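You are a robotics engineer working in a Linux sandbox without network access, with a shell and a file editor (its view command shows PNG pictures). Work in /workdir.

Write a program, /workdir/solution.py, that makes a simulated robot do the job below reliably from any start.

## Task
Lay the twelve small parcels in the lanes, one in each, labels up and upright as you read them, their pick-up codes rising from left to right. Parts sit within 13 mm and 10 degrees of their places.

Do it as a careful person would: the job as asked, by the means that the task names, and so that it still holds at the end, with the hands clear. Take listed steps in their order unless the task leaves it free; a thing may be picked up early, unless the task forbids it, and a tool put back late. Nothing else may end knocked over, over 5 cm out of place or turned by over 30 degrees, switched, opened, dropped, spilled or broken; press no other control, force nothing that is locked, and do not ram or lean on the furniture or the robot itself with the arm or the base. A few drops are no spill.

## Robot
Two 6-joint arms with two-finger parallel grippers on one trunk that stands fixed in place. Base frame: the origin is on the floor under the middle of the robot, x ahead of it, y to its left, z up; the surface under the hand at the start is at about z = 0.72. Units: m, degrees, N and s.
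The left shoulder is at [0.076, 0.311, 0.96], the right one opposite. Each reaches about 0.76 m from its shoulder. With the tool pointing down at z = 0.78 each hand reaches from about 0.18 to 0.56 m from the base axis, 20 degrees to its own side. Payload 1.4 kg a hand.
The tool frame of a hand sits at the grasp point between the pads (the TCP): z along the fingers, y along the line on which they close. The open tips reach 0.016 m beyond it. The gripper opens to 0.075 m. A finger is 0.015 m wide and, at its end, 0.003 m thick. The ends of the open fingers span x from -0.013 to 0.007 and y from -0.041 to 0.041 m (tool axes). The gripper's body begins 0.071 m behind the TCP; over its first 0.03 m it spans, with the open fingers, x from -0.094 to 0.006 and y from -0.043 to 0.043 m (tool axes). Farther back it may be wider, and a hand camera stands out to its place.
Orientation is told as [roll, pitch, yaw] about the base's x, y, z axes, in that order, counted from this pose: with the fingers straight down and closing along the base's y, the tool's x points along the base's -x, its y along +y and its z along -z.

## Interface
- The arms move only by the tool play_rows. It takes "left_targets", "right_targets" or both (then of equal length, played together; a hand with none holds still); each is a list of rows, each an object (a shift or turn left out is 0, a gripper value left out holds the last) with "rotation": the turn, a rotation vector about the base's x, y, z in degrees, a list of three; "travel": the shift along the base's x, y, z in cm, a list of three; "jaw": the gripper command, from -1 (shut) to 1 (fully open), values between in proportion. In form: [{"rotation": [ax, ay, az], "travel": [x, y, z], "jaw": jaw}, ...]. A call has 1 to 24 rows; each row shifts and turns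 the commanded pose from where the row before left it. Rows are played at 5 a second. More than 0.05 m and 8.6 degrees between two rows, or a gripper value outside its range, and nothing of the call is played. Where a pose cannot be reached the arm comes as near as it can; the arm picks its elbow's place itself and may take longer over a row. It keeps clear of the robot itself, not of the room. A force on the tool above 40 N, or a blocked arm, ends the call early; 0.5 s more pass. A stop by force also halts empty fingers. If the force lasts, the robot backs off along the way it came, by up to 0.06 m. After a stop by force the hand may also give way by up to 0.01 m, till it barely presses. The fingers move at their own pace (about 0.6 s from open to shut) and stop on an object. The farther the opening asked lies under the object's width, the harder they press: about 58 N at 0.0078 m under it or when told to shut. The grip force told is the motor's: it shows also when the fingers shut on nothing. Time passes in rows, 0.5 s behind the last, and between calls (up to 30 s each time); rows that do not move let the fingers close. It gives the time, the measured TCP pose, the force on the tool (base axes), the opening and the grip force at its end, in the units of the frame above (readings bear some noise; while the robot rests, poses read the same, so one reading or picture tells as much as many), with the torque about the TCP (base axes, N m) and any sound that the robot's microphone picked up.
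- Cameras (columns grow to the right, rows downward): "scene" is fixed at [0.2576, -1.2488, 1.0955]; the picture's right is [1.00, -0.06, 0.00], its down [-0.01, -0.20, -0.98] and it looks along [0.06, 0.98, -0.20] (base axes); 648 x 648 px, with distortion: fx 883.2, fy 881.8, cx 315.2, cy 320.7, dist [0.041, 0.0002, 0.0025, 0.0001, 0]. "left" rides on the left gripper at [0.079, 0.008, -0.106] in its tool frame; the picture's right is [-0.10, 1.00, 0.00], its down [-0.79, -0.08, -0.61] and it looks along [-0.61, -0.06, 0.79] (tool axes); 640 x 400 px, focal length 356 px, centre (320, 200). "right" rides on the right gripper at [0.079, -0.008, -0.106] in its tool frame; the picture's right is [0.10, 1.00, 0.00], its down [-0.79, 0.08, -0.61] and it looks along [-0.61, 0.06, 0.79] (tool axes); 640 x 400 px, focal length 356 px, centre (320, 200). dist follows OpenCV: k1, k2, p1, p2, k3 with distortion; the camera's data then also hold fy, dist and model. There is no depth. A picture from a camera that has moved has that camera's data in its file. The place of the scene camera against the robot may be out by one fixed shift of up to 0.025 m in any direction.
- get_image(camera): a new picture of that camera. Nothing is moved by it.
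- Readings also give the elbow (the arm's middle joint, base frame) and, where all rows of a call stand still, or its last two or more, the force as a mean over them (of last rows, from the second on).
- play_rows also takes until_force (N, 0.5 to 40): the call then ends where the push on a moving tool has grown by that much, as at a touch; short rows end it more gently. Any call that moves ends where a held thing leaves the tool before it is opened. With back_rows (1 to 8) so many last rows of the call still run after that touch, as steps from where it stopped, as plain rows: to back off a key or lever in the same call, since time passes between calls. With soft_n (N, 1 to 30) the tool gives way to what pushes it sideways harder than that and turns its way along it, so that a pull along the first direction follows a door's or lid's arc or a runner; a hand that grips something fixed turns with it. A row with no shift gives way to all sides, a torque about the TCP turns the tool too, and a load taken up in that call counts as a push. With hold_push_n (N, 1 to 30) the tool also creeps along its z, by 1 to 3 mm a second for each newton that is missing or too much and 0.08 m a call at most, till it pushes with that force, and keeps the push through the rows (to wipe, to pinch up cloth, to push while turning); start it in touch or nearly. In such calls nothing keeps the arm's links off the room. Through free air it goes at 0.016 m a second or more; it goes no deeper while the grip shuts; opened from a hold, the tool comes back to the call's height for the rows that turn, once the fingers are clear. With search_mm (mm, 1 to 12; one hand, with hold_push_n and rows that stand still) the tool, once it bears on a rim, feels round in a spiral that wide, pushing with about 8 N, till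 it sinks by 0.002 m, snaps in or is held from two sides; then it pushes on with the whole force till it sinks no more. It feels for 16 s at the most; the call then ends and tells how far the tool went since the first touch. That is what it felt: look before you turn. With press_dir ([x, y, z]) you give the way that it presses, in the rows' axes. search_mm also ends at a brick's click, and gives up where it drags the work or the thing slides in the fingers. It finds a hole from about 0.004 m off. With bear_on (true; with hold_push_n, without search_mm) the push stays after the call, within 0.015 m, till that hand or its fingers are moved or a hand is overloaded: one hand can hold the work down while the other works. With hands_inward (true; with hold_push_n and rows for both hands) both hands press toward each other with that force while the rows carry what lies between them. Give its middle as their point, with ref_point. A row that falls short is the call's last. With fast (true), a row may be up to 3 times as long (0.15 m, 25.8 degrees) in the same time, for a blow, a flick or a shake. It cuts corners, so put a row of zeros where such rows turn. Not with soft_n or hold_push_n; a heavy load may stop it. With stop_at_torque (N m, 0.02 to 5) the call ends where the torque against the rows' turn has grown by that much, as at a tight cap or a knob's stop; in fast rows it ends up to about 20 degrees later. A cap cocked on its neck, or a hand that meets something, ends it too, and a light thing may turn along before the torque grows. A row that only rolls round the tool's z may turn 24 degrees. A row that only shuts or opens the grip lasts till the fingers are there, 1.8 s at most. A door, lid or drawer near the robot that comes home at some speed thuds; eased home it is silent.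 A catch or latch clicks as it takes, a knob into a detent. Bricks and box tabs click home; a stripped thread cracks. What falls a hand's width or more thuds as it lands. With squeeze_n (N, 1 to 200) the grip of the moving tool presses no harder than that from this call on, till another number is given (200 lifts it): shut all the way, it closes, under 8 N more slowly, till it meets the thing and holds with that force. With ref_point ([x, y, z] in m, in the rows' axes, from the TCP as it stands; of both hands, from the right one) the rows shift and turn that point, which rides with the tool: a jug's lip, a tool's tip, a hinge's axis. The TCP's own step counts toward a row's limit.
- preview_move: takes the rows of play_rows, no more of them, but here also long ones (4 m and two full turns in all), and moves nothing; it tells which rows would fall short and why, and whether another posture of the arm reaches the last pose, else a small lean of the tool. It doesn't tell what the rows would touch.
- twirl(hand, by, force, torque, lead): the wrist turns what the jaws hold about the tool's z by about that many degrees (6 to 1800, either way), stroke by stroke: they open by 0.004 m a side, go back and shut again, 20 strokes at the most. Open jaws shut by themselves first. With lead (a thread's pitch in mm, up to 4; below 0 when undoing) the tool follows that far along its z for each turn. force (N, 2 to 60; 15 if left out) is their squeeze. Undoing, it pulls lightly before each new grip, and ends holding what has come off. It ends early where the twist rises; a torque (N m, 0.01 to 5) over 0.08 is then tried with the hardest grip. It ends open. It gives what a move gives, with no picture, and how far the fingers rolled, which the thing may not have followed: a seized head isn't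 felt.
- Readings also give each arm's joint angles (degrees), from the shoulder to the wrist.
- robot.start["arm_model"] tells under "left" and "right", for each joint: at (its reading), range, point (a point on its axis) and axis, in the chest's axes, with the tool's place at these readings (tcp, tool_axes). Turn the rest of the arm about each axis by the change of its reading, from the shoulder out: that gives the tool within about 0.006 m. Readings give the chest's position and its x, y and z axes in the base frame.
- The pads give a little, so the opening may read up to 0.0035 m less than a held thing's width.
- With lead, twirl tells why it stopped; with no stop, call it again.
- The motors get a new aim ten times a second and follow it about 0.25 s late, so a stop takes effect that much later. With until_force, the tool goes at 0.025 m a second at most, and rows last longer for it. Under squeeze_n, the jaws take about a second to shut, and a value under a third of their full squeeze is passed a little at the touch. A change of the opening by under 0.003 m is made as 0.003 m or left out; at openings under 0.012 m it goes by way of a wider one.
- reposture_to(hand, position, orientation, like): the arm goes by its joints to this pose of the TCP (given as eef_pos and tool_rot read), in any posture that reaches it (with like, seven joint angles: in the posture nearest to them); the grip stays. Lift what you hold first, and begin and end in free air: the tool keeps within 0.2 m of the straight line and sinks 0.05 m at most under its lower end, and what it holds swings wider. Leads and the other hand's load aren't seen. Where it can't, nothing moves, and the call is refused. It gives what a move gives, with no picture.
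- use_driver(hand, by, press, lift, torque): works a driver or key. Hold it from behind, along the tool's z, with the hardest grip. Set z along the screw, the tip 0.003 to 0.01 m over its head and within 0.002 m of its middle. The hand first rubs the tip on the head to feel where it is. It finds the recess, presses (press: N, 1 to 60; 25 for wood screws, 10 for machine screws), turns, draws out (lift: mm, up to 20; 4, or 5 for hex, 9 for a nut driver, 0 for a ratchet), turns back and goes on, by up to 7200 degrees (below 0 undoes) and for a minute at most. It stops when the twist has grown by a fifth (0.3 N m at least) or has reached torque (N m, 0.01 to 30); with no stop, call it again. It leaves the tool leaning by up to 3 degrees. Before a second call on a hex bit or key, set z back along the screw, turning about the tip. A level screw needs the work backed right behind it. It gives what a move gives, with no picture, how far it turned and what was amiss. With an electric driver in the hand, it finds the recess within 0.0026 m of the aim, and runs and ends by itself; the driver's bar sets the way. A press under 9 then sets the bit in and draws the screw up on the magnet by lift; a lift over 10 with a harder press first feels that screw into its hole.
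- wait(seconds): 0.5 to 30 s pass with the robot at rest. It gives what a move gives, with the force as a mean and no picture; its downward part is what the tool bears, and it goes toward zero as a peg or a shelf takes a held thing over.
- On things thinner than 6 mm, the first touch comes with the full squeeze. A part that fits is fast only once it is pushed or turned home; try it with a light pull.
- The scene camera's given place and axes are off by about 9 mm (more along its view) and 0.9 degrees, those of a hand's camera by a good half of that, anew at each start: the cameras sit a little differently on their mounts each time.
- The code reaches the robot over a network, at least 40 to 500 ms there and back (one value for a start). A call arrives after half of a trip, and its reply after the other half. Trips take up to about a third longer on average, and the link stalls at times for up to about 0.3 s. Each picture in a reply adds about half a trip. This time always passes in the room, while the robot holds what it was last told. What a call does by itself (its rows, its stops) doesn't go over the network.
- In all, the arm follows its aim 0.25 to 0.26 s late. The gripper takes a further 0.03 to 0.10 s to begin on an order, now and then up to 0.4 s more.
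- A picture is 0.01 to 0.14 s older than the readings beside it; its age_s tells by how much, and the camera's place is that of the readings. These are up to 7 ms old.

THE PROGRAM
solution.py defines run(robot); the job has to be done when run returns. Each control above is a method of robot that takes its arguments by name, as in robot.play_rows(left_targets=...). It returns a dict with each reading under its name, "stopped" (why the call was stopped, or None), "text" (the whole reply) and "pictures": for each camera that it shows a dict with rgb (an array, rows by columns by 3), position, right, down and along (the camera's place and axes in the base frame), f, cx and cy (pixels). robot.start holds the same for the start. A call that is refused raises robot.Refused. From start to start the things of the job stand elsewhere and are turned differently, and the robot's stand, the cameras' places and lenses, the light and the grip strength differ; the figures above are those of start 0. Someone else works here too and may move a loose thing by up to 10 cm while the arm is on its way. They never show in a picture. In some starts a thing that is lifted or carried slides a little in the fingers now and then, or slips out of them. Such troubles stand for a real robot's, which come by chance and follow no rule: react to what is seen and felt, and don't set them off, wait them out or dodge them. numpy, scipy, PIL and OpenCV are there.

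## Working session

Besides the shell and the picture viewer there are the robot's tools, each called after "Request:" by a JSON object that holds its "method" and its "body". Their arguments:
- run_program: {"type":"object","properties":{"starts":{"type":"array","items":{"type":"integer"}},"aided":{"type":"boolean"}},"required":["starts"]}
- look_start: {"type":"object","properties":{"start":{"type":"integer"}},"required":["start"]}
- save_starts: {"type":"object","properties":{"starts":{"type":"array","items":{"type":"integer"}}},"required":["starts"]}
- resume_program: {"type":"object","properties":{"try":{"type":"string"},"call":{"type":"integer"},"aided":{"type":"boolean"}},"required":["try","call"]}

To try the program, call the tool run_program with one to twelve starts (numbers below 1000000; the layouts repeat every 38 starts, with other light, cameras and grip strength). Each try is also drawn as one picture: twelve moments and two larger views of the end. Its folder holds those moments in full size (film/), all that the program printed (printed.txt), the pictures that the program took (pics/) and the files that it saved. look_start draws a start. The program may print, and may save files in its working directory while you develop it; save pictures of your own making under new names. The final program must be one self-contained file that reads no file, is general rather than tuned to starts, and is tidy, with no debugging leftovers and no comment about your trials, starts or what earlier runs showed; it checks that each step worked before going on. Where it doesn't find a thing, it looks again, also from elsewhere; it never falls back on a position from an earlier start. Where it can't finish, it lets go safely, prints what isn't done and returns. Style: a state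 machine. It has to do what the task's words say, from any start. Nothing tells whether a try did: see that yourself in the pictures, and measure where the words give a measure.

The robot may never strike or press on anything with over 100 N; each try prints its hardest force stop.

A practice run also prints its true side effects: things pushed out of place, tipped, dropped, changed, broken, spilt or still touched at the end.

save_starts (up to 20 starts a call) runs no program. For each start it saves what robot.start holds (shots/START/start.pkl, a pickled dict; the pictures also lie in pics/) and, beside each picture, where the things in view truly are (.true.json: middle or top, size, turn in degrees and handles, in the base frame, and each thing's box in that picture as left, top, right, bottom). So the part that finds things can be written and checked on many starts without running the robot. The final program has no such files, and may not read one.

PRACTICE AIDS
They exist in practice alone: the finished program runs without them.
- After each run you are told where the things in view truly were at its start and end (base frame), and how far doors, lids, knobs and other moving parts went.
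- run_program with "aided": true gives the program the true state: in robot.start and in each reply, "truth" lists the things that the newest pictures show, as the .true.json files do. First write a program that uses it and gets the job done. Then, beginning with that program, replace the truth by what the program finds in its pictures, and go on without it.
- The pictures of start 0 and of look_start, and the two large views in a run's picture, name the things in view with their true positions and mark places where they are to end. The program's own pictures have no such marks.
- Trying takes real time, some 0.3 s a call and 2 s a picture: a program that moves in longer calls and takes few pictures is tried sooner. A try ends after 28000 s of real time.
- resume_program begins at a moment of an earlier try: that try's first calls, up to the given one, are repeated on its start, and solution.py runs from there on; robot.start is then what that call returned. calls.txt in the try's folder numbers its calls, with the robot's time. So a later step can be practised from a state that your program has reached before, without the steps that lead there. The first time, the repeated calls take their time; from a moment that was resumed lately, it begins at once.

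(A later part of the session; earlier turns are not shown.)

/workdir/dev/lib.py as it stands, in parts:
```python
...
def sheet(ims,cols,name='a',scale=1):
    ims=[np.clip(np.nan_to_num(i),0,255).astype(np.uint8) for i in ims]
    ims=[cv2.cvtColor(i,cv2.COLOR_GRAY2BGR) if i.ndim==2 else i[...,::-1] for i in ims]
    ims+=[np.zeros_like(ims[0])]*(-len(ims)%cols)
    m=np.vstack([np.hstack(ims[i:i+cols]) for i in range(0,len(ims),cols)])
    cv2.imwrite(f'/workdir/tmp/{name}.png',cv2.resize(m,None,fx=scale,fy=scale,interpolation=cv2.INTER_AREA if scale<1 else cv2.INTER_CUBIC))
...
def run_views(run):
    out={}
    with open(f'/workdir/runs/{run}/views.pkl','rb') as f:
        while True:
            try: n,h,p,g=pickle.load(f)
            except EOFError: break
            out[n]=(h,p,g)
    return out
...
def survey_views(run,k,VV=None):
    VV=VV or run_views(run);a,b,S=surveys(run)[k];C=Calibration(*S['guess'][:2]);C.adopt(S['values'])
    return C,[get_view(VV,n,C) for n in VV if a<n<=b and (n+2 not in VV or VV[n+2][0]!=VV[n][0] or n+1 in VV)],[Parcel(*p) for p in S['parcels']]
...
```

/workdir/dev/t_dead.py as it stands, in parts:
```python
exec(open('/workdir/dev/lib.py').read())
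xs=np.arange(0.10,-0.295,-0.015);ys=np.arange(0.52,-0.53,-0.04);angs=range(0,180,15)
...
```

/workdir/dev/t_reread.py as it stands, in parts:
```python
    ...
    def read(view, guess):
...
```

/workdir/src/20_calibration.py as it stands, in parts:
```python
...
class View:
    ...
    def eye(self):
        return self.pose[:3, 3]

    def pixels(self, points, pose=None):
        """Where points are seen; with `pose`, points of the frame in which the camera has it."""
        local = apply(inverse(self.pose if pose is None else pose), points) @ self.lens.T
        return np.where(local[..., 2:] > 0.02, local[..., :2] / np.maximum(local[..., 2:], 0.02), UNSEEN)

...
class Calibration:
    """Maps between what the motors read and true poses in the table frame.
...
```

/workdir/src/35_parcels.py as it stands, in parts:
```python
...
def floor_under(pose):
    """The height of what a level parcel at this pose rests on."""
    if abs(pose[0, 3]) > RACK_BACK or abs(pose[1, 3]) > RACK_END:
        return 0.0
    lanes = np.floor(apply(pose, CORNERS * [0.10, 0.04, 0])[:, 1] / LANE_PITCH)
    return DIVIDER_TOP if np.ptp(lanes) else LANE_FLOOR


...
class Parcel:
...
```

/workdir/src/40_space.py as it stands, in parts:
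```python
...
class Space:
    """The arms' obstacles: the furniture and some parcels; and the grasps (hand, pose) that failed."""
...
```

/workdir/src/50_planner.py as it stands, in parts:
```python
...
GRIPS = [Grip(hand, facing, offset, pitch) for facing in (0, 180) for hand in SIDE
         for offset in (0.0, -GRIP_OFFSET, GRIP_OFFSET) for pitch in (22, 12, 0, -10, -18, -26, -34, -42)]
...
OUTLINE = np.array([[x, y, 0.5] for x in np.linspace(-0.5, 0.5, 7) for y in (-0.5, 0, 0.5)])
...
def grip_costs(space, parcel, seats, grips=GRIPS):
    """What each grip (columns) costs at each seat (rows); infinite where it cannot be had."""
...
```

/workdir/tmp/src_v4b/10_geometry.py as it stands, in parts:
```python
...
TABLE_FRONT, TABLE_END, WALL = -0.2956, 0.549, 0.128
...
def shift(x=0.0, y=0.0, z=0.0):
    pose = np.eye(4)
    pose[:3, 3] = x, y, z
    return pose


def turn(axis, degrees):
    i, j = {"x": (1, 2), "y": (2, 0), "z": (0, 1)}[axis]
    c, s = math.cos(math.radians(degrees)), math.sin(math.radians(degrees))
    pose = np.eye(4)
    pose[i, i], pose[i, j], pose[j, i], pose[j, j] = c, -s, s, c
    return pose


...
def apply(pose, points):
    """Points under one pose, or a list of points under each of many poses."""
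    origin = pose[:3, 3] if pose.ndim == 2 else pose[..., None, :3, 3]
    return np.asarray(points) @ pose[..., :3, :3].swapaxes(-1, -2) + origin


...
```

```bash
cd /workdir && cat src/30_labels.py src/35_parcels.py
```

```text
# ----------------------------------------------------------------------------
# Code labels: a model of their print, and finding, reading and following them.
# A label's frame lies at its middle and is turned like its parcel's.
# ----------------------------------------------------------------------------

def arc(u, v, half_width, half_height, start, end):
    angles = np.radians(np.linspace(start, end, 16))
    return list(zip(u + half_width * np.cos(angles), v + half_height * np.sin(angles)))


# For each digit its width and its pen strokes, in millimetres from its middle.
DIGITS = [
    (9.15, [arc(0.1, 3.9, 2.7, 2.8, 0, 180) + arc(0.1, -3.7, 2.7, 2.8, 180, 360) + [(2.8, 3.9)]]),
    (6.65, [[(-2.1, 5.4), (0.8, 6.7), (0.8, -6.5)]]),
    (8.65, [arc(0.2, 3.9, 2.7, 2.8, 185, -30) + [(-2.4, -5.8), (-2.4, -6.5), (3.0, -6.5)]]),
    (8.50, [arc(0.0, 3.8, 2.6, 2.9, 175, -100), arc(0.0, -3.0, 2.7, 3.6, 100, -175)]),
    (8.75, [[(1.5, -6.5), (1.5, 6.7), (1.0, 6.7), (-3.2, -2.4), (3.2, -2.4)]]),
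    (8.60, [[(2.5, 6.7), (-2.0, 6.7), (-2.3, 0.2)], arc(0.1, -2.4, 2.8, 4.2, 140, -170)]),
    (8.85, [arc(0.3, 4.0, 2.7, 2.7, 10, 180) + arc(0.3, -2.8, 2.7, 3.8, 180, 540)]),
    (6.80, [[(-2.4, 6.7), (2.2, 6.7), (-0.9, -6.5)]]),
    (8.80, [arc(0.0, 3.7, 2.6, 3.0, 0, 360), arc(0.0, -3.0, 2.8, 3.6, 0, 360)]),
    (8.85, [arc(-0.2, -3.8, 2.7, 2.7, 190, 360) + arc(-0.2, 3.0, 2.7, 3.8, 0, 360)])]
CODE_LENGTH = 4
PEN = 1.55
FINE = 10           # drawing points to the millimetre
LABEL_SIZE = (42, 29)
DIGIT_ROWS = slice(6, 23)
PATCH_STEP = 0.0005


def plane_grid(columns, rows, step):
    """Points of the plane z = 0, laid out like a picture whose top is toward +x."""
    across, down = np.meshgrid(np.arange(columns) - (columns - 1) / 2, np.arange(rows) - (rows - 1) / 2)
    return np.dstack([-down, -across, 0 * down]) * step


def drawn(points):
    return np.round((np.array(points) * [1, -1] + np.array(LABEL_SIZE) / 2) * FINE).astype(np.int32)


def draw_digit(sheet, digit, u):
    for stroke in DIGITS[digit][1]:
        cv2.polylines(sheet, [drawn(np.add(stroke, [u, 0]))], False, 0.0, round(PEN * FINE))


def digit_places(digits):
    widths = np.array([width for width, _ in DIGITS])[digits]
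    return widths.cumsum(axis=-1) - widths / 2 - widths.sum(axis=-1, keepdims=True) / 2


def standard(patch):
    return (patch - patch.mean()) / (patch.std() + 1e-6)


def reduced(sheet, step, blur):
    size = tuple(round(side * 0.001 / step) for side in LABEL_SIZE)
    return cv2.resize(cv2.GaussianBlur(sheet, (0, 0), blur * FINE), size, interpolation=cv2.INTER_AREA)


@functools.cache
def label_print(code, step=PATCH_STEP):
    """The look of a label with these digits, or, for None, of any label."""
    sheet = np.ones((LABEL_SIZE[1] * FINE, LABEL_SIZE[0] * FINE), np.float32)
    cv2.rectangle(sheet, *drawn([(-19.2, 13.2), (-9.2, 10.0)]), 0.6, -1)
    cv2.rectangle(sheet, *drawn([(-6.5, 13.3), (18.9, 9.9)]), 0.45, -1)
    cv2.line(sheet, *drawn([(-17.2, -11.2), (17.2, -11.2)]), 0.0, round(4.1 * FINE))
    cv2.rectangle(sheet, *drawn([(-16.0, -10.1), (16.0, -12.3)]), 0.5, -1)
    if code is None:
        cv2.rectangle(sheet, *drawn([(-15.5, 7.5), (15.5, -7.3)]), 0.6, -1)
    else:
        for digit, u in zip(code, digit_places(list(code))):
            draw_digit(sheet, digit, u)
    return standard(reduced(sheet, step, 0.8))


@functools.cache
def code_book():
    """All codes, and for each the ink of its digits at one point to the millimetre."""
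    codes = np.array(list(itertools.product(range(10), repeat=CODE_LENGTH)))
    places = np.round(digit_places(codes) * 4).astype(int)
    ink = np.zeros((len(codes), DIGIT_ROWS.stop - DIGIT_ROWS.start, LABEL_SIZE[0]), np.float32)
    for digit, place in set(zip(codes.ravel(), places.ravel())):
        sheet = np.ones((LABEL_SIZE[1] * FINE, LABEL_SIZE[0] * FINE), np.float32)
        draw_digit(sheet, digit, place / 4)
        ink[((codes == digit) & (places == place)).any(axis=1)] += reduced(sheet, 0.001, 0.8)[DIGIT_ROWS]
    ink = ink[:, :, 2:-2].reshape(len(codes), -1)
    ink -= ink.mean(axis=1, keepdims=True)
    return codes, ink / np.linalg.norm(ink, axis=1, keepdims=True)


PRINT_SCALE = 0.988  # of a real label against its drawing
LABEL_GRID = plane_grid(2 * LABEL_SIZE[0], 2 * LABEL_SIZE[1], PRINT_SCALE * PATCH_STEP)
VIEW_PLAY = 0.0010
LEAST_DETAIL = 1.7  # cosine of the slant over the distance, below which print is too coarse

# How far a label may be from a guess: when first found, when lying, between the fingers.
UNKNOWN = np.array([0.012, 0.012, 0.025, 12.0, 12.0, 10.0])
LYING = np.array([0.005, 0.005, 0.008, 4.0, 4.0, 8.0])
HELD = np.array([0.008, 0.001, 0.005, 1.0, 8.0, 1.5])


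def unshaded(patch, step):
    """A patch's brightness as a share of the paper's white nearby, which shadows do not change."""
    patch = cv2.GaussianBlur(patch, (0, 0), 0.0004 / step)
    paper = cv2.morphologyEx(patch, cv2.MORPH_CLOSE, np.ones([round(0.006 / step) | 1] * 2))
    return patch / (cv2.GaussianBlur(paper, (0, 0), 0.0015 / step) + 5)


def label_patch(view, pose, detail=LEAST_DETAIL):
    """The label's area as a view shows it, or None if it is not plainly in view."""
    eye = apply(inverse(pose), view.eye)
    if eye[2] < detail * (eye @ eye):
        return None
    patch = view.sample(view.grey, apply(pose, LABEL_GRID))
    return None if np.isnan(patch).any() else standard(unshaded(patch, PATCH_STEP))


def align_label(views, code, guess, spread=LYING, rounds=8):
    """Fits a label's pose to the views; returns it and each view's likeness, up to 1.

    The unknowns, each as a share of its spread, are the pose's offset from the guess
    and a small shift for each view, since no camera's pose is known exactly.
    """
    model, points = label_print(code), LABEL_GRID.reshape(-1, 3)
    offset, likeness = np.zeros(6 + 2 * len(views)), np.zeros(len(views))
    for _ in range(rounds):
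        pose = guess @ nudge(offset[:6] * spread)
        normal, gradient = np.eye(len(offset)), offset.copy()
        for index, view in enumerate(views):
            own = np.r_[:6, 6 + 2 * index, 7 + 2 * index]
            patch = label_patch(view, pose @ shift(*offset[own[6:]] * VIEW_PLAY))
            likeness[index] = 0.0 if patch is None else (patch * model).mean()
            if likeness[index] <= 0:
                continue
            down, across = (slope.ravel() for slope in np.gradient(patch + model, 2 * PATCH_STEP))
            sight = points - apply(inverse(pose), view.eye)
            deeper = (down * sight[:, 0] + across * sight[:, 1]) / sight[:, 2]
            by_shift = np.c_[-down, -across, deeper]
            by_pose = np.c_[by_shift, np.radians(np.cross(points, by_shift))]
            slope = np.c_[by_pose * spread, by_shift[:, :2] * VIEW_PLAY]
            weight = 0.02 * likeness[index] ** 2 / (1.05 - likeness[index])
            normal[np.ix_(own, own)] += weight * slope.T @ slope
            gradient[own] += weight * slope.T @ (patch - model).ravel()
        offset -= np.linalg.solve(normal, gradient)
    return pose, likeness


def read_label(view, guess):
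    """Reads a label and fits its pose by turns; returns its likeness, its code and its pose."""
    codes, ink = code_book()
    best = 0.0, None, align_label([view], None, guess, UNKNOWN, 6)[0]
    for _ in range(4):
        patch, readings = label_patch(view, best[2]), [best]
        if patch is None:
            break
        digits = cv2.resize(patch, LABEL_SIZE, interpolation=cv2.INTER_AREA)[DIGIT_ROWS, 2:-2]
        for code in map(tuple, codes[np.argsort(-ink @ digits.ravel())[:2]].tolist()):
            pose, likeness = align_label([view], code, best[2], UNKNOWN, 5)
            readings.append((likeness[0], code, pose))
        best = likest(readings)
        if best[0] < max(0.6, readings[0][0] + 0.003):
            break
    return best


def likest(readings):
    return max(readings, key=lambda reading: reading[0])


def turned_matches(plan, model, least):
    """Peaks of a plan view's likeness with a model at any turn: (row, column, turn), best first."""
    model = standard(model[1 - model.shape[0] % 2:, 1 - model.shape[1] % 2:])
    size = int(math.hypot(*model.shape)) | 1
    padded = np.zeros((size, size, 2), np.float32)
    top, left = (size - model.shape[0]) // 2, (size - model.shape[1]) // 2
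    padded[top:top + model.shape[0], left:left + model.shape[1]] = np.dstack([model, 1 + 0 * model])
    known = np.nan_to_num(plan, nan=np.nanmedian(plan))
    scores = np.zeros((36, *plan.shape), np.float32)
    for index in range(18):
        spin = cv2.getRotationMatrix2D((size // 2, size // 2), 10.0 * index, 1)
        pattern, area = cv2.split(cv2.warpAffine(padded, spin, (size, size)))
        pattern = (pattern - area * pattern.sum() / area.sum()) / area.sum()
        mean, square = (cv2.filter2D(image, -1, area / area.sum()) for image in (known, known ** 2))
        contrast = np.sqrt(np.maximum(square - mean ** 2, 0) + (0.05 * mean) ** 2 + 1e-3)
        scores[index] = cv2.filter2D(known, -1, pattern) / contrast
        scores[index + 18] = cv2.filter2D(known, -1, pattern[::-1, ::-1]) / contrast
    around = np.array([cv2.dilate(score, np.ones((5, 5))) for score in scores])
    around = np.maximum(around, np.maximum(np.roll(around, 1, axis=0), np.roll(around, -1, axis=0)))
    turns, rows, columns = np.nonzero((scores == around) & (scores > least) & ~np.isnan(plan))
    return np.c_[rows, columns, 10 * turns][np.argsort(-scores[turns, rows, columns])]


RECOGNISED = 0.74
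DIGIT_GRID = plane_grid(*LABEL_SIZE, 0.001)[DIGIT_ROWS, 2:-2].reshape(-1, 3)
SEARCH_STEP = 0.0014


def spot_labels(view, plane, size):
    """The labels in one view within `size` round a plane's origin: (likeness, code, pose) each."""
    grid = plane_grid(round(size[1] / SEARCH_STEP), round(size[0] / SEARCH_STEP), SEARCH_STEP)
    plan = view.sample(cv2.GaussianBlur(view.grey, (0, 0), 0.6), apply(plane, grid))
    sight = apply(inverse(plane), view.eye) - grid
    plan[sight[..., 2] < LEAST_DETAIL * (sight ** 2).sum(axis=2)] = np.nan
    rows, columns = np.nonzero(~np.isnan(plan))
    if len(rows) < 2000:
        return []
    window = np.s_[rows.min():rows.max(), columns.min():columns.max()]
    matches = turned_matches(cv2.GaussianBlur(plan[window], (0, 0), 0.6),
                             label_print(None, SEARCH_STEP)[1:-1, 1:-1], 0.4)
    guesses = [plane @ shift(*grid[window][row, column]) @ turn("z", angle) @ shift(y=aside)
               for row, column, angle in matches[:400] for aside in (-0.001, 0.001)]
    if not guesses:
        return []
    digits = view.sample(view.grey, np.array([apply(guess, DIGIT_GRID) for guess in guesses]))
    digits = np.nan_to_num([standard(row) for row in digits]) / math.sqrt(len(DIGIT_GRID))
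    promise = (digits @ code_book()[1].T).max(axis=1)
    found = []
    for index in np.argsort(-promise)[:16]:
        if promise[index] > 0.5 and all(apart(guesses[index], pose)[0] > 0.03 for *_, pose in found):
            reading = read_label(view, guesses[index])
            if reading[0] > RECOGNISED:
                found.append(reading)
    return found


def fuse_label(views, first, code, pose):
    """Settles a label seen in one view with all others; returns its pose and the agreeing views."""
    sight = (pose[:3, 3] - first.eye) / (pose[2, 3] - first.eye[2])
    others = [view for view in views if view is not first and label_patch(view, pose) is not None]
    depths = [shift(*sight * rise) @ pose for rise in np.arange(-0.012, 0.0125, 0.0015)]
    best = max(depths, key=lambda guess: (align_label(others, code, guess, rounds=1)[1] ** 3).sum())
    best, likeness = align_label([first] + others, code, best)
    agreeing = [view for view, like in zip([first] + others, likeness) if like > 0.6]
    return (align_label(agreeing, code, best)[0], agreeing) if len(agreeing) > 1 else (pose, [first])


def follow_label(view, code, guess):
    """Looks for a known label near a guess; returns its pose, or None."""
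    grid = plane_grid(81, 71, 0.001)
    plan = unshaded(np.nan_to_num(view.sample(view.grey, apply(guess, grid))), 0.001)
    for row, column, angle in turned_matches(plan, label_print(code, 0.001), 0.4)[:3]:
        start = guess @ shift(*grid[row, column]) @ turn("z", angle)
        pose, likeness = align_label([view], code, start)
        if likeness[0] > RECOGNISED:
            return pose
    return None


def held_label(view, code, guess):
    """Looks for the label of a held parcel, which may have slid or tipped between the pads."""
    grid, matches = plane_grid(LABEL_SIZE[0] + 4, LABEL_SIZE[1] + 70, 0.001), []
    for tilt, rise in itertools.product(range(-28, 29, 4), np.arange(-0.018, 0.019, 0.003)):
        plane = guess @ shift(z=rise) @ turn("y", tilt)
        strip = unshaded(np.nan_to_num(view.sample(view.grey, apply(plane, grid))), 0.001)
        scores = cv2.matchTemplate(strip, label_print(code, 0.001), cv2.TM_CCOEFF_NORMED)
        _, score, _, (column, row) = cv2.minMaxLoc(scores)
        matches.append((score, plane @ shift(0.001 * (35 - row), 0.001 * (2 - column))))
    pose, likeness = align_label([view], code, max(matches, key=lambda match: match[0])[1], HELD)
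    return pose if likeness[0] > RECOGNISED else None
# ----------------------------------------------------------------------------
# Parcels
# ----------------------------------------------------------------------------

MAILER_SIZE = (0.124, 0.056)   # length and width of the largest
BOX_SIZE = (0.116, 0.052, 0.036)   # of a carton, and of a mailer without its flaps
HEIGHTS = (0.024, 0.046)       # of the flattest and the thickest parcel
NARROWEST = 0.0445             # what is narrower than this lies on its side
MAILER_LABEL = 0.0265          # from a mailer's middle to its code label
CARTON_LABEL = 0.0205          # from a carton's foot to its code label
ROUNDING = 0.0014              # how far a carton's round edges lie inside its box's outline
CORNERS = np.array(list(itertools.product((-0.5, 0.5), repeat=3)))


def on_table(points, margin=0.0):
    x, y = points[..., 0], points[..., 1]
    return (x > TABLE_FRONT + margin) & (x < WALL - margin) & (abs(y) < TABLE_END - margin)


def floor_under(pose):
    """The height of what a level parcel at this pose rests on."""
    if abs(pose[0, 3]) > RACK_BACK or abs(pose[1, 3]) > RACK_END:
        return 0.0
    lanes = np.floor(apply(pose, CORNERS * [0.10, 0.04, 0])[:, 1] / LANE_PITCH)
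    return DIVIDER_TOP if np.ptp(lanes) else LANE_FLOOR


@dataclass(eq=False)
class Parcel:
    pose: np.ndarray
    size: np.ndarray
    carton: bool
    code: tuple = None
    slant: float = 0.0   # of the label on a bulging mailer
    sightings: int = 0

    @property
    def face_up(self):
        return self.pose[2, 2] > 0

    @property
    def on_side(self):
        return self.code is None and self.size[1] < NARROWEST

    @property
    def flat(self):
        """Whether it lies level on the table or on a lane's floor."""
        return abs(self.pose[2, 2]) > 0.9999 and self.seat[2, 3] < LANE_FLOOR + 0.001

    @property
    def label(self):
        """The label's pose on the parcel."""
        back = self.size[0] / 2 - CARTON_LABEL if self.carton else MAILER_LABEL
        return shift(-back, 0, self.size[2] / 2) @ turn("y", self.slant)

    @property
    def seat(self):
        return self.pose @ turn("x", 0 if self.face_up else 180) @ shift(z=-self.size[2] / 2)

    @property
    def mark(self):
        """The point to look at: the label, or the middle of the back."""
        return (self.pose @ self.label if self.face_up else self.seat @ shift(z=self.size[2]))[:3, 3]

    def covers(self, points, margin):
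        local = abs(apply(inverse(self.pose), points))
        return (local[..., :2] < self.size[:2] / 2 + margin).all(axis=-1)

    def turned(self):
        """The parcel as it will be once turned over or, if it is on its side, by a quarter."""
        size = (self.size[0], MAILER_SIZE[1], self.size[1]) if self.on_side else self.size
        return Parcel(self.pose, np.array(size), self.carton)

    def gauge(self, width):
        """Takes the width that the fingers found; with it, it may prove to lie on another face."""
        seat, was_on_side = self.seat, self.on_side
        self.size[1] = width
        if self.on_side != was_on_side:
            self.size[2] = BOX_SIZE[1 if self.on_side else 2]
            self.pose = seat @ shift(z=self.size[2] / 2) @ turn("x", 180)

    def locate(self, label, trust):
        """Takes its pose from its label's.

        If that fits with lying level on its floor, it does, and what is left over
        refines its height and its label's slant.
        """
        self.pose = label @ inverse(self.label)
        floor, level = floor_under(self.pose), levelled(label)
        roll, pitch = relative(level, label)[3:5]
        rise = label[2, 3] - floor - self.size[2]
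        if abs(roll) < 4.5 and abs(pitch - self.slant) < 5.5 and abs(rise) < 0.007:
            self.size[2] += trust * rise
            self.slant += trust * (pitch - self.slant)
            level[2, 3] = floor + self.size[2]
            self.pose = level @ turn("y", self.slant) @ inverse(self.label)


def tints(view):
    """A view's red over green, green over blue and brightness, as logarithms."""
    red, green, blue = cv2.split(np.log(cv2.GaussianBlur(view.colour, (3, 3), 0) + 4))
    return np.array([red - green, green - blue, (red + green + blue) / 3])


def brown(view):
    """1 where a view shows brown card, 0 elsewhere, NaN on the gripper."""
    warm, yellow = (tint - np.nanmedian(tint) for tint in tints(view)[:2])
    card = (yellow > 0.25) & (warm > 0.1) & (warm < 0.15 + yellow)
    return np.where(np.isnan(warm), np.nan, card).astype(np.float32)


def wrapping(view, known):
    """1 where a view shows something unknown, 0 on the bare table and rack, NaN elsewhere."""
    points = view.ground(0.008)
    beside_strip = (abs(points[..., 0] + 0.083) > 0.017) | (abs(points[..., 1]) > RACK_END + 0.006)
    judged = on_table(points, 0.010) & beside_strip & ~np.isnan(view.grey)
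    for parcel in known:
        judged &= ~view.silhouette(apply(parcel.pose, CORNERS * (parcel.size + 0.004)))
    if judged.sum() < 5000:
        return np.full(judged.shape, np.nan, np.float32)
    warm, yellow, bright = (tint - np.nanpercentile(tint[judged], rank)
                            for tint, rank in zip(tints(view), (50, 50, 85)))
    odd = (abs(warm) > 0.045) | (abs(yellow + 0.05) > 0.11) | (abs(bright + 0.33) > 0.62)
    return np.where(judged, cv2.medianBlur(odd.astype(np.uint8), 5), np.nan).astype(np.float32)


def outline_edges(view, pose, size):
    """The edges of a box that form its outline in a view: middle in box units, axis, way out."""
    eye = apply(inverse(pose), view.eye)
    for axis, first, second in ((0, 1, 2), (1, 2, 0), (2, 0, 1)):
        for signs in itertools.product((-1, 1), repeat=2):
            facing = [sign * eye[k] > size[k] / 2 for sign, k in zip(signs, (first, second))]
            if facing[0] != facing[1]:
                middle = np.zeros(3)
                middle[[first, second]] = np.array(signs) / 2
                outward = np.cross(np.eye(3)[axis], eye - middle * size)
                yield middle, axis, outward / np.linalg.norm(outward) * np.sign(outward @ middle)


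def fit_box(masks, pose, size, size_spread):
    """Fits a lying box to its silhouettes {view: mask}.

    Returns its pose and size, and the shares of its sides and of its ends that fit.
    """
    guess, spread = np.r_[pose[:2, 3], 0.0, size], np.r_[0.02, 0.02, 20.0, [size_spread] * 3]
    floor, lie, values = pose[2, 3] - size[2] / 2, shift(*-pose[:3, 3]) @ pose, guess.copy()
    for reach in (0.014, 0.010, 0.007, 0.006, 0.005, 0.005):
        size = values[3:]
        pose = shift(*values[:2], floor + size[2] / 2) @ turn("z", values[2]) @ lie
        slopes, misses, fitting, tried = [np.zeros((0, 6))], [[]], np.zeros(2), np.zeros(2)
        for view, mask in masks.items():
            for middle, axis, outward in outline_edges(view, pose, size):
                count = round(size[axis] / 0.006)
                units = middle + np.linspace(-0.4, 0.4, count)[:, None] * np.eye(3)[axis]
                points, way = apply(pose, units * size), pose[:3, :3] @ outward
                profiles, offsets = scan(view, mask, points, pose[:3, axis], way, reach + 0.002)
                drops = profiles[:, :-8] - profiles[:, 8:]
                seen = ~np.isnan(drops).any(axis=1)
                found = seen & (np.nan_to_num(drops).max(axis=1) > 0.6)
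                weights = np.maximum(drops[found], 0) ** 4
                misses.append(weights @ offsets[4:-4] / weights.sum(axis=1) + ROUNDING)
                swing = np.radians(np.cross(points - pose[:3, 3], way)[:, 2])
                slopes.append(np.c_[np.tile(way[:2], (count, 1)), swing,
                                    units * outward + [0, 0, way[2] / 2]][found] * spread)
                fitting[min(axis, 1)] += np.exp(-(misses[-1] / 0.004) ** 2).sum()
                tried[min(axis, 1)] += seen.sum()
        slope, miss = np.concatenate(slopes), np.concatenate(misses)
        step = np.zeros(6)
        for scatter in (reach, reach / 2, reach / 4):
            weight = 1 / (scatter * (1 + ((miss - slope @ step) / scatter) ** 2)) ** 2 / 4
            step = np.linalg.solve(np.eye(6) + slope.T @ (slope * weight[:, None]),
                                   slope.T @ (miss * weight) - (values - guess) / spread)
        values = values + step * spread
    return pose, size, fitting / np.maximum(tried, [20, 6])


VOTE_STEP = 0.004
VOTE_GRID = plane_grid(290, 120, VOTE_STEP) + [-0.088, 0, 0.022]


def vote_plan(masks, known):
    """A plan view of where the masks agree on something, bridged where none of them can tell."""
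    votes = np.array([view.sample(mask, VOTE_GRID) for view, mask in masks.items()])
    total, count = np.nansum(votes, axis=0), (~np.isnan(votes)).sum(axis=0).astype(np.float32)
    for sums in (total, count):
        sums += 0.2 * cv2.GaussianBlur(sums, (3, 15), 0)
    plan = (total / np.maximum(count, 1e-3)) ** 2
    plan[~on_table(VOTE_GRID)] = 0
    for parcel in known:
        plan[parcel.covers(VOTE_GRID, 0.004)] = 0
    return plan


def spot_unlabelled(masks, known, carton):
    """The parcels in the masks {view: mask} that are none of the known ones, taken as face down."""
    model = np.pad(np.ones([round(side / VOTE_STEP) for side in BOX_SIZE[:2]]), 3)
    matches, fits, found = turned_matches(vote_plan(masks, known), model, 0.4), [], []
    for row, column, angle in matches[matches[:, 2] < 180][:10]:
        seat = shift(*VOTE_GRID[row, column, :2]) @ turn("z", angle)
        for size, handicap in ((np.array(BOX_SIZE), 0.0), (np.array(BOX_SIZE)[[0, 2, 1]], 0.05)):
            guess = shift(z=floor_under(seat) + size[2] / 2) @ seat @ turn("x", 180)
            pose, size, shares = fit_box(masks, guess, size, 0.006)
            note(None, 'unlabelled', carton, [(pose[:3, 3] * 1e3, size * 1e3, np.r_[shares * 100, heading(pose)])])
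            fits.append((shares.mean() - handicap, Parcel(pose, size, carton)))
    for share, parcel in sorted(fits, key=lambda fit: -fit[0]):
        alone = not any(other.covers(parcel.pose[:3, 3], 0.012) for other in known + found)
        if share > 0.4 and parcel.size[0] > 0.095 and alone and on_table(parcel.mark, 0.012):
            found.append(parcel)
    return found[:LANES - len(known)]


def unexplained(views, parcels):
    """The point about which the most is seen that is none of these parcels."""
    plan = cv2.blur(vote_plan({view: wrapping(view, parcels) for view in views}, parcels), (15, 15))
    return VOTE_GRID[np.unravel_index(plan.argmax(), plan.shape)]


def labelled_parcel(masks, code, label):
    """A new parcel for a label; masks holds the brown of the views that show it."""
    beside_tape = apply(label, plane_grid(2, 1, 0.037) + plane_grid(1, 5, 0.001) + [0.0215, 0, 0])
    carton = np.nanmean([view.sample(mask, beside_tape) for view, mask in masks.items()]) > 0.3
    height = np.clip(label[2, 3] - floor_under(label @ shift(x=MAILER_LABEL)), *HEIGHTS)
    slant = 0.0 if carton else np.clip(relative(levelled(label), label)[4], -4, 4)
    return Parcel(label, np.r_[BOX_SIZE[:2] if carton else MAILER_SIZE, height], carton, code, slant)


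def labels_at(views, height):
    """The labels at about this height over the table: (likeness, code, pose, view) each."""
    return [(*label, view) for view in views
            for label in spot_labels(view, shift(-0.088, 0, height), (0.44, 1.14))]


def labels_about(views, point):
    """The same for the tilted labels near a point, as of a parcel that leans on another."""
    planes = [shift(*point[:2], 0.052) @ turn("z", way) @ turn("y", 28) for way in range(0, 360, 45)]
    return [(*label, view) for view in views for plane in planes
            for label in spot_labels(view, plane, (0.16, 0.16))]


def same_spot(view, seen, point):
    """Whether what a view has seen lies at a point; it is less sure of its depth."""
    sight = (seen - view.eye) / np.linalg.norm(seen - view.eye)
    return np.linalg.norm(np.cross(point - seen, sight)) < 0.022 and abs((point - seen) @ sight) < 0.045


def agreed_labels(views, labels):
    """Merges the sightings of each label: {code: (pose, views that show it, views that read it)}."""
    agreed = {}
    while labels:
        _, _, pose, first = likest(labels)
        near = [same_spot(view, other[:3, 3], pose[:3, 3]) for _, _, other, view in labels]
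        votes = collections.defaultdict(dict)
        for likeness, code, _, view in itertools.compress(labels, near):
            votes[code][view] = max(likeness - RECOGNISED, votes[code].get(view, 0))
        labels = list(itertools.compress(labels, np.logical_not(near)))
        code = max(votes, key=lambda code: sum(votes[code].values()))
        if code not in agreed:
            agreed[code] = *fuse_label(views, first, code, pose), votes[code]
    return agreed


def find_parcels(views, labels, known):
    """The parcels that the views show; those of known codes {code: parcel} are brought up to date."""
    masks, found = {view: brown(view) for view in views}, {}
    for code, (pose, showing, reading) in agreed_labels(views, labels).items():
        found[code] = known.get(code) or labelled_parcel({view: masks[view] for view in showing}, code, pose)
        found[code].locate(pose, trust=0.2)
        found[code].sightings = min(len(showing), len(reading))
    parcels = list(found.values())[:LANES]
    if len(parcels) < LANES:
        parcels += spot_unlabelled(masks, parcels, carton=True)
    if len(parcels) < LANES:
        parcels += spot_unlabelled({view: wrapping(view, parcels) for view in views}, parcels, carton=False)
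    return parcels
```

```bash
cd /workdir && export OMP_NUM_THREADS=1 OPENBLAS_NUM_THREADS=1 && cat > tmp/beam.py <<'E'
exec(open('/workdir/dev/lib.py').read())
ims=[]
for run in ('017_start48','017_start42','017_start38','017_start45'):
    VV=run_views(run);C,V,P=survey_views(run,0,VV)
    print(run,C.values[:3]*[1e3,1e3,1],C.arm['left'][:3]*1e3,C.arm['right'][:3]*1e3)
    edge=apply(C.base,np.c_[np.full(41,.15),np.linspace(-.4,.4,41),np.full(41,.86)])
    def n(v):
        p=v.pixels(edge);return ((p[:,0]>0)&(p[:,0]<640)&(p[:,1]>0)&(p[:,1]<318)).sum()
    for v in sorted(V,key=lambda v:-n(v))[:3]:
        im=np.clip(255*(v.rgb/255.)**0.45,0,255).astype(np.uint8).copy()
        for (x,z),c in (((.15,.86),(0,255,0)),((.15,.80),(255,0,0))):
            for p in v.pixels(apply(C.base,np.c_[np.full(41,x),np.linspace(-.4,.4,41),np.full(41,z)])):
                if p[0]!=-9: cv2.circle(im,(int(p[0]),int(p[1])),2,c,-1)
        cv2.putText(im,run[-2:]+' n=%d'%n(v),(5,20),0,.6,(255,255,0),2)
        ims.append(im)
sheet(ims,3,scale=.8)
E
python tmp/beam.py
```

```text
017_start48 [459.78 102.38   0.28] [ 1.85 -0.51  0.96] [-0.47  0.35 -3.23]
017_start42 [486.99 -49.85   0.25] [-1.68  2.7   3.1 ] [ 0.03 -3.43 -1.02]
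017_start38 [567.67  45.69  -0.72] [-11.06  -2.35   3.18] [11.45  2.49 -1.44]
017_start45 [563.67  54.07   0.13] [ 0.11 -0.83 -2.99] [1.02 1.03 2.1 ]
```

View /workdir/tmp/a.png

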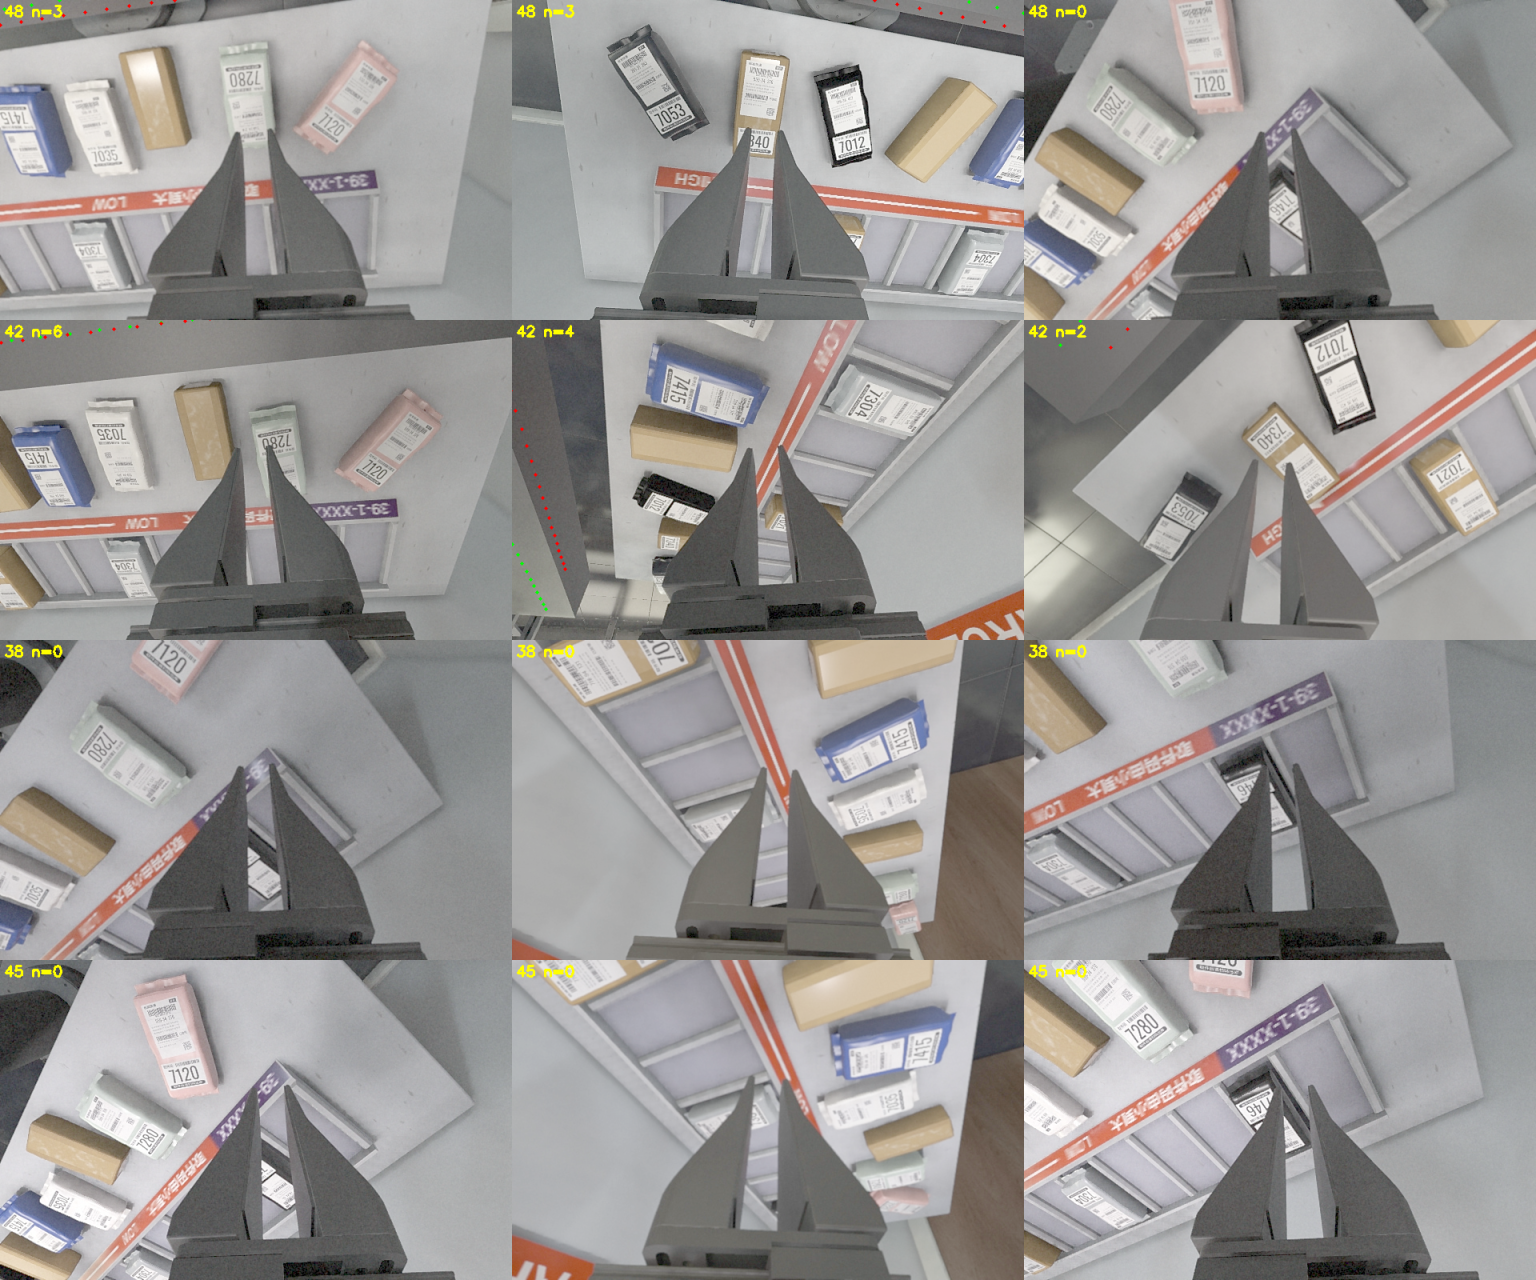

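```bash
cd /workdir && cat dev/t_dead.py; cat dev/debug.py; cat dev/build.py
```

```text
exec(open('/workdir/dev/lib.py').read())
xs=np.arange(0.10,-0.295,-0.015);ys=np.arange(0.52,-0.53,-0.04);angs=range(0,180,15)
p=Parcel(np.eye(4),np.array([.124,.054,.034]),False)
def ok(sp,seats,grips,rolls):
    good=np.zeros(len(seats),bool)
    for g in grips:
        for r in rolls:
            G=g.over_seat(p);G=shift(*G[:3,3])@turn('x',r)@shift(*-G[:3,3])@G
            idx=np.flatnonzero(~good);poses=seats[idx]@G;t,c=sp.room(g.hand,poses,p.size[1]+.007)
            poses[:,2,3]=np.maximum(poses[:,2,3],CARRY_HEIGHT);t=np.minimum(t,joint_room(sp.calibration.joints(g.hand,poses)))
            good[idx]=(t>2.5)&(c>-.004)
    return good
EXT=[Grip(h,f,o,pt) for f in (0,180) for h in SIDE for o in (0,-.025,.025,.04,-.04) for pt in (42,32,22,12,0,-10,-18,-26,-34,-42)]
for rack in [(.47,.1),(.47,-.05),(.62,.05),(.52,.15)]:
    sp=Space(Calibration(*rack),[]);S=np.array([shift(x,y)@turn('z',a) for x in xs for y in ys for a in angs])
    for s in S: s[2,3]=floor_under(s)
    out=apply(S,OUTLINE*p.size);valid=(out[...,0].max(1)<WALL)&(out[...,0].min(1)+rack[0]>.17)
    maps=[((~ok(sp,S,g,r))&valid).reshape(len(xs),len(ys),-1).sum(2) for g,r in ((GRIPS,[0]),(GRIPS,[0,15,-15]),(EXT,[0]),(EXT,[0,15,-15]))]
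    print(rack,'std | roll | ext | ext+roll')
    for i,x in enumerate(xs):
        if any(m[i].any() for m in maps): print('%4d'%(x*1e3),' | '.join(''.join('.123456789abc'[k] for k in m[i]) for m in maps))


# DEBUG
import pickle, time
MM = np.array([1e3, 1e3, 1e3, 1, 1, 1])
np.set_printoptions(precision=1, suppress=True, linewidth=250)
_T0 = time.time(); _LOG = open('notes.txt', 'w'); _PICS = []; _CALLS = [0]; _LAST = [None]
def note(job, *a):
    arms = getattr(job, "arms", job) if job is not None else _LAST[0]; _LAST[0] = arms
    if a[0] == 'parcels':
        a = ('parcels', len(a[1]), ''.join('\n        %s%s n=%d %s yaw %.1f tilt %.0f %s' % (''.join(map(str, p.code or '?')), 'c' * int(p.carton), p.sightings, p.pose[:3, 3] * 1e3, heading(p.pose), math.degrees(math.acos(min(1, max(-1, p.pose[2, 2])))), p.size * 1e3) for p in sorted(a[1], key=lambda p: p.code or (9,))))
    with np.printoptions(precision=3 if a[0] in ('calibration', 'move', 'onward') else 1):
        print('%4d %4.0f %6.1f' % (_CALLS[0], time.time() - _T0, arms.reading.get('t', 0)), *[round(float(x), 4) if isinstance(x, (float, np.floating)) else x for x in a], file=_LOG, flush=True)
    if a[0] in ('INSPECT', 'SURVEY', 'PICK_UP', 'CHECK', 'CHOOSE', 'SET_DOWN', 'HAND_OVER', 'RECOVER', 'LIFT_OUT'):
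        with open('states.pkl', 'ab') as f:
            pickle.dump(dict(call=_CALLS[0], state=a[0], values=arms.calibration.values, guess=arms.calibration.guess, parcels=[(p.pose, p.size.copy(), p.carton, p.code, p.slant) for p in job.parcels],
                             chosen=job.parcels.index(job.parcel) if job.parcel in job.parcels else None, grip=job.grip and tuple(vars(job.grip).values()), seat=job.seat, hold=job.hold), f)
class _Spy:
    def __init__(s, r): s._r = r; s.start = s.last = r.start; s.Refused = r.Refused
    def resumed(s):
        if not all(h in s.start.get('pictures', {}) for h in SIDE):
            s.start = dict(s.start); s.start['pictures'] = {h: s._r.get_image(camera=h)['pictures'][h] for h in SIDE}
        return s
    def __getattr__(s, n):
        def call(**k):
            _CALLS[0] += 1
            r = getattr(s._r, n)(**k)
            if n == 'get_image':
                p = dict(r['pictures'][k['camera']]); p['rgb'] = cv2.imencode('.jpg', p['rgb'], [cv2.IMWRITE_JPEG_QUALITY, 97, cv2.IMWRITE_JPEG_SAMPLING_FACTOR, cv2.IMWRITE_JPEG_SAMPLING_FACTOR_444])[1]
                with open('views.pkl', 'ab') as f: pickle.dump((_CALLS[0], k['camera'], p, s.last[k['camera'] + '_finger_gap']), f)
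            else:
                s.last = r
                odd = [l for l in r['text'].split('\n') if any(w in l for w in ('reach', 'sound', 'short', 'thud', 'left the', 'stopp', 'slid', 'slip'))]
                if odd or r['stopped']: print('   !', _CALLS[0], r['stopped'], odd, file=_LOG, flush=True)
            return r
        return call
def run(robot):
    Job(_Spy(robot).resumed()).run()
import glob,sys,re
src='\n\n'.join(open(f).read().strip('\n')+'\n' for f in sorted(glob.glob('/workdir/src/[0-9]*.py')))
if 'final' in sys.argv:
    src=re.sub(r'(?m)^ *note\(.*\n','',src)
else: src+=open('/workdir/dev/debug.py').read()
if 'mischief' in sys.argv:
    src+='\nSEED, DROPS, PLAIN = %s\n'%sys.argv[-1]+open('/workdir/dev/mischief.py').read()
open('/workdir/solution.py','w').write(src);compile(src,'s','exec');print(len(src.split('\n')),'lines')
```

```bash
cd /workdir && export OMP_NUM_THREADS=1 OPENBLAS_NUM_THREADS=1 && cat > dev/t_dead.py <<'E'
exec(open('/workdir/dev/lib.py').read())
xs=np.arange(0.10,-0.295,-0.015);ys=np.arange(0.52,-0.53,-0.04);angs=range(0,180,15)
p=Parcel(np.eye(4),np.array([.124,.054,.034]),False)
def ok(sp,seats,grips):
    good=np.zeros(len(seats),bool)
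    for g in grips:
        idx=np.flatnonzero(~good);good[idx]=grip_costs(sp,p,seats[idx],[g])[:,0]<np.inf
    return good
A=[replace(g,roll=r) for r in (0,-16,-10,10,16) for g in GRIPS]
B=A+[replace(g,offset=g.offset*1.6) for g in A if g.offset]
D=B+[replace(g,pitch=32) for g in B if g.pitch==22]+[replace(g,roll=r) for g in B if g.roll==0 for r in (-22,22)]
for rack in [(.46,.1),(.48,-.05),(.62,.05),(.52,.15)]:
    sp=Space(Calibration(*rack),[]);S=np.array([shift(x,y)@turn('z',a) for x in xs for y in ys for a in angs])
    for s in S: s[2,3]=floor_under(s)
    out=apply(S,OUTLINE*p.size);valid=(out[...,0].max(1)<WALL)
    maps=[((~ok(sp,S,g))&valid).reshape(len(xs),len(ys),-1).sum(2) for g in (GRIPS,A,B,D)]
    print(rack,'std | roll | roll+ext | more')
    for i,x in enumerate(xs):
        if any(m[i].any() for m in maps): print('%4d'%(x*1e3),' | '.join(''.join('.123456789abc'[k] for k in m[i]) for m in maps))
E
time python dev/t_dead.py
```

```text
(0.46, 0.1) std | roll | roll+ext | more
 100 111111111111111111111111111 | 111111111111111111111111111 | 111111111111111111111111111 | 111111111111111111111111111
  85 333333333333333333333333333 | 221333333333333333333333211 | 221333333333333333333333211 | 1..233333333333333333332...
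  70 444333333333233333323333333 | 1......111............111.. | 1......111............111.. | 1..........................
  55 745322221222221111222221422 | 2.1........................ | 2.......................... | 1..........................
  40 744111111111...11...1111411 | 1.......................... | 1.......................... | 1..........................
  25 6.5.....1..............16.. | ........................... | ........................... | ...........................
  10 5.5.....................6.. | ........................... | ........................... | ...........................
  -4 3.5.....................6.. | ........................... | ........................... | ...........................
 -19 3.5.....................6.. | ........................... | ........................... | ...........................
 -35 2.5.....................6.. | ........................... | ........................... | ...........................
 -49 1.3.....................3.. | ........................... | ........................... | ...........................
 -64 1.2.....................1.. | ........................... | ........................... | ...........................
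 -79 1..477777777777777777774... | ........................... | ........................... | ...........................
 -95 1..233333333333333333332... | ........................... | ........................... | ...........................
-109 2..111111111111111111111... | ........................... | ........................... | ...........................
-124 2.......................... | ........................... | ........................... | ...........................
-139 2.......................... | ........................... | ........................... | ...........................
-155 2.......................... | ........................... | ........................... | ...........................
-170 2.......................... | ........................... | ........................... | ...........................
-184 2.......................... | ........................... | ........................... | ...........................
-199 2.......................... | ........................... | ........................... | ...........................
-215 2.......................... | ........................... | ........................... | ...........................
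-229 2.......................... | ........................... | ........................... | ...........................
-244 2.1...11111111111111111111. | ........................... | ........................... | ...........................
-260 2.22.2333333333333333333332 | .....2333333333333333333332 | .....1111111111111111111111 | .....1111111111111111111111
-275 2.327cccccccccccccccccccccc | ..1..8888888888888888888888 | ..1..2333333333333333333332 | .....2333333333333333333332
-290 2133ccccccccccccccccccccccc | ..2.4cccccccccccccccccccccc | ..2.17aaaaaaaaaaaaaaaaaaaa7 | ....14777777777777777777774
(0.48, -0.05) std | roll | roll+ext | more
 100 111111111111111111111111111 | 111111111111111111111111111 | 111111111111111111111111111 | 111111111111111111111111111
  85 333333333333333333333333333 | 111333333333333333333333111 | 111333333333333333333333111 | ...233333333333333333332...
  70 333333333333333233333333344 | ...1111...........1111..... | ...111............111...... | ...........................
  55 324222222221112222222222543 | ........................... | ........................... | ...........................
  40 1141111111.1111111111111423 | ........................... | ........................... | ...........................
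  25 ..6.1..............1....6.. | ........................... | ........................... | ...........................
  10 ..6.....................5.. | ........................... | ........................... | ...........................
  -4 ..6.....................5.. | ........................... | ........................... | ...........................
 -19 ..6.....................5.. | ........................... | ........................... | ...........................
 -35 ..6.....................5.. | ........................... | ........................... | ...........................
 -49 ..3.....................3.. | ........................... | ........................... | ...........................
 -64 ..1.....................2.. | ........................... | ........................... | ...........................
 -79 ...477777777777777777774... | ........................... | ........................... | ...........................
 -95 ...233333333333333333332... | ........................... | ........................... | ...........................
-109 ...111111111111111111111... | ........................... | ........................... | ...........................
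-260 ..111111111111111111111.... | ........................... | ........................... | ...........................
-275 .1333333333333333333332.... | ..111111111111111111111.... | ..111111111111111111111.... | ..111111111111111111111....
-290 6cccccccccccccccccccccc9... | .58888888878878888888882... | .1333333333333333333333.... | .1333333333333333333333....
(0.62, 0.05) std | roll | roll+ext | more
 100 111111111111111111111111111 | 111111111111111111111111111 | 111111111111111111111111111 | 111111111111111111111111111
  85 333333333333333333333333333 | 333333333333333333333333333 | 333333333333333333333333333 | 323333333333333333333333322
  70 555555555555555555555555555 | 444443333434445444443333434 | 444333333333444443333333433 | 333322212223332233322212223
  55 a8b76655566778ba87766555767 | 646322222233445643322222433 | 545322222233443343322222233 | 43511....11232113311....112
  40 87b554554455687876554554855 | 445322112223342243322112323 | 444322112223321233322112223 | 3221.......12...111.......1
  25 76b544434455665465544434b55 | 42411.....1222112211....112 | 42311.....121.111211.....12 | 321........................
  10 66a344333434543454344333a34 | 324........11....1......1.1 | 322........1.....1........1 | 2.1........................
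  -4 549332332233423234332332833 | 321........................ | 32......................... | ...........................
 -19 549322212233321123322212833 | 1.1........................ | 1.......................... | ...........................
 -35 44821.11111211112121.111712 | ..1........................ | ........................... | ...........................
 -49 3251......11.....11.....311 | ........................... | ........................... | ...........................
 -64 323.....................2.. | ........................... | ........................... | ...........................
 -79 31.477777777777777777774... | ........................... | ........................... | ...........................
 -95 1..344555444455554444553... | ........................... | ........................... | ...........................
-109 1..111111111111111111111... | ........................... | ........................... | ...........................
(0.52, 0.15) std | roll | roll+ext | more
 100 111111111111111111111111111 | 111111111111111111111111111 | 111111111111111111111111111 | 111111111111111111111111111
  85 333333333333333333333333333 | 322333333333333333333333211 | 322333333333333333333333211 | 21.233333333333333333332...
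  70 544444333333344333334333333 | 422.....1111...........1111 | 422.....1111...........1111 | 41.........................
  55 c86444332322333211134332522 | b43........................ | 943........................ | 731........................
  40 c86432111111121111112111411 | b33........................ | 832........................ | 711........................
  25 b7821.1111111........111711 | b24........................ | 822........................ | 712........................
  10 b781....................6.. | b14........................ | 813........................ | 6.3........................
  -4 b67.....................6.. | b.4........................ | 7.3........................ | 6.3........................
 -19 b67.....................6.. | b.4........................ | 7.3........................ | 5.3........................
 -35 b66.....................6.. | b.4........................ | 7.2........................ | 5.2........................
 -49 b53.....................3.. | b.1........................ | 7.......................... | 5..........................
 -64 b52.....................2.. | b.......................... | 6.......................... | 5..........................
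 -79 b5.477777777777777777775... | b.......................... | 6.......................... | 5..........................
 -95 b4.343333333333333333333... | b.......................... | 6.......................... | 5..........................
-109 b4.111111111111111111111... | b.......................... | 6.......................... | 5..........................
-124 b3......................... | b.......................... | 6.......................... | 5..........................
-139 b3......................... | b.......................... | 6.......................... | 5..........................
-155 b3......................... | b.......................... | 6.......................... | 5..........................
-170 b3......................... | b.......................... | 6.......................... | 5..........................
-184 b3......................... | b.......................... | 6.......................... | 5..........................
-199 b2......................... | b.......................... | 6.......................... | 5..........................
-215 b2......................... | b.......................... | 6.......................... | 5..........................
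-229 b2......................... | b.......................... | 6.......................... | 5..........................
-244 b2......................... | b.......................... | 6.......................... | 5..........................
-260 b3......................... | b.......................... | 6.......................... | 5..........................
-275 b3......................... | b.......................... | 6.......................... | 5..........................
-290 b3.1....................... | b.......................... | 6.......................... | 5..........................
real	1m0.315s
user	0m59.869s
sys	0m0.428s
```

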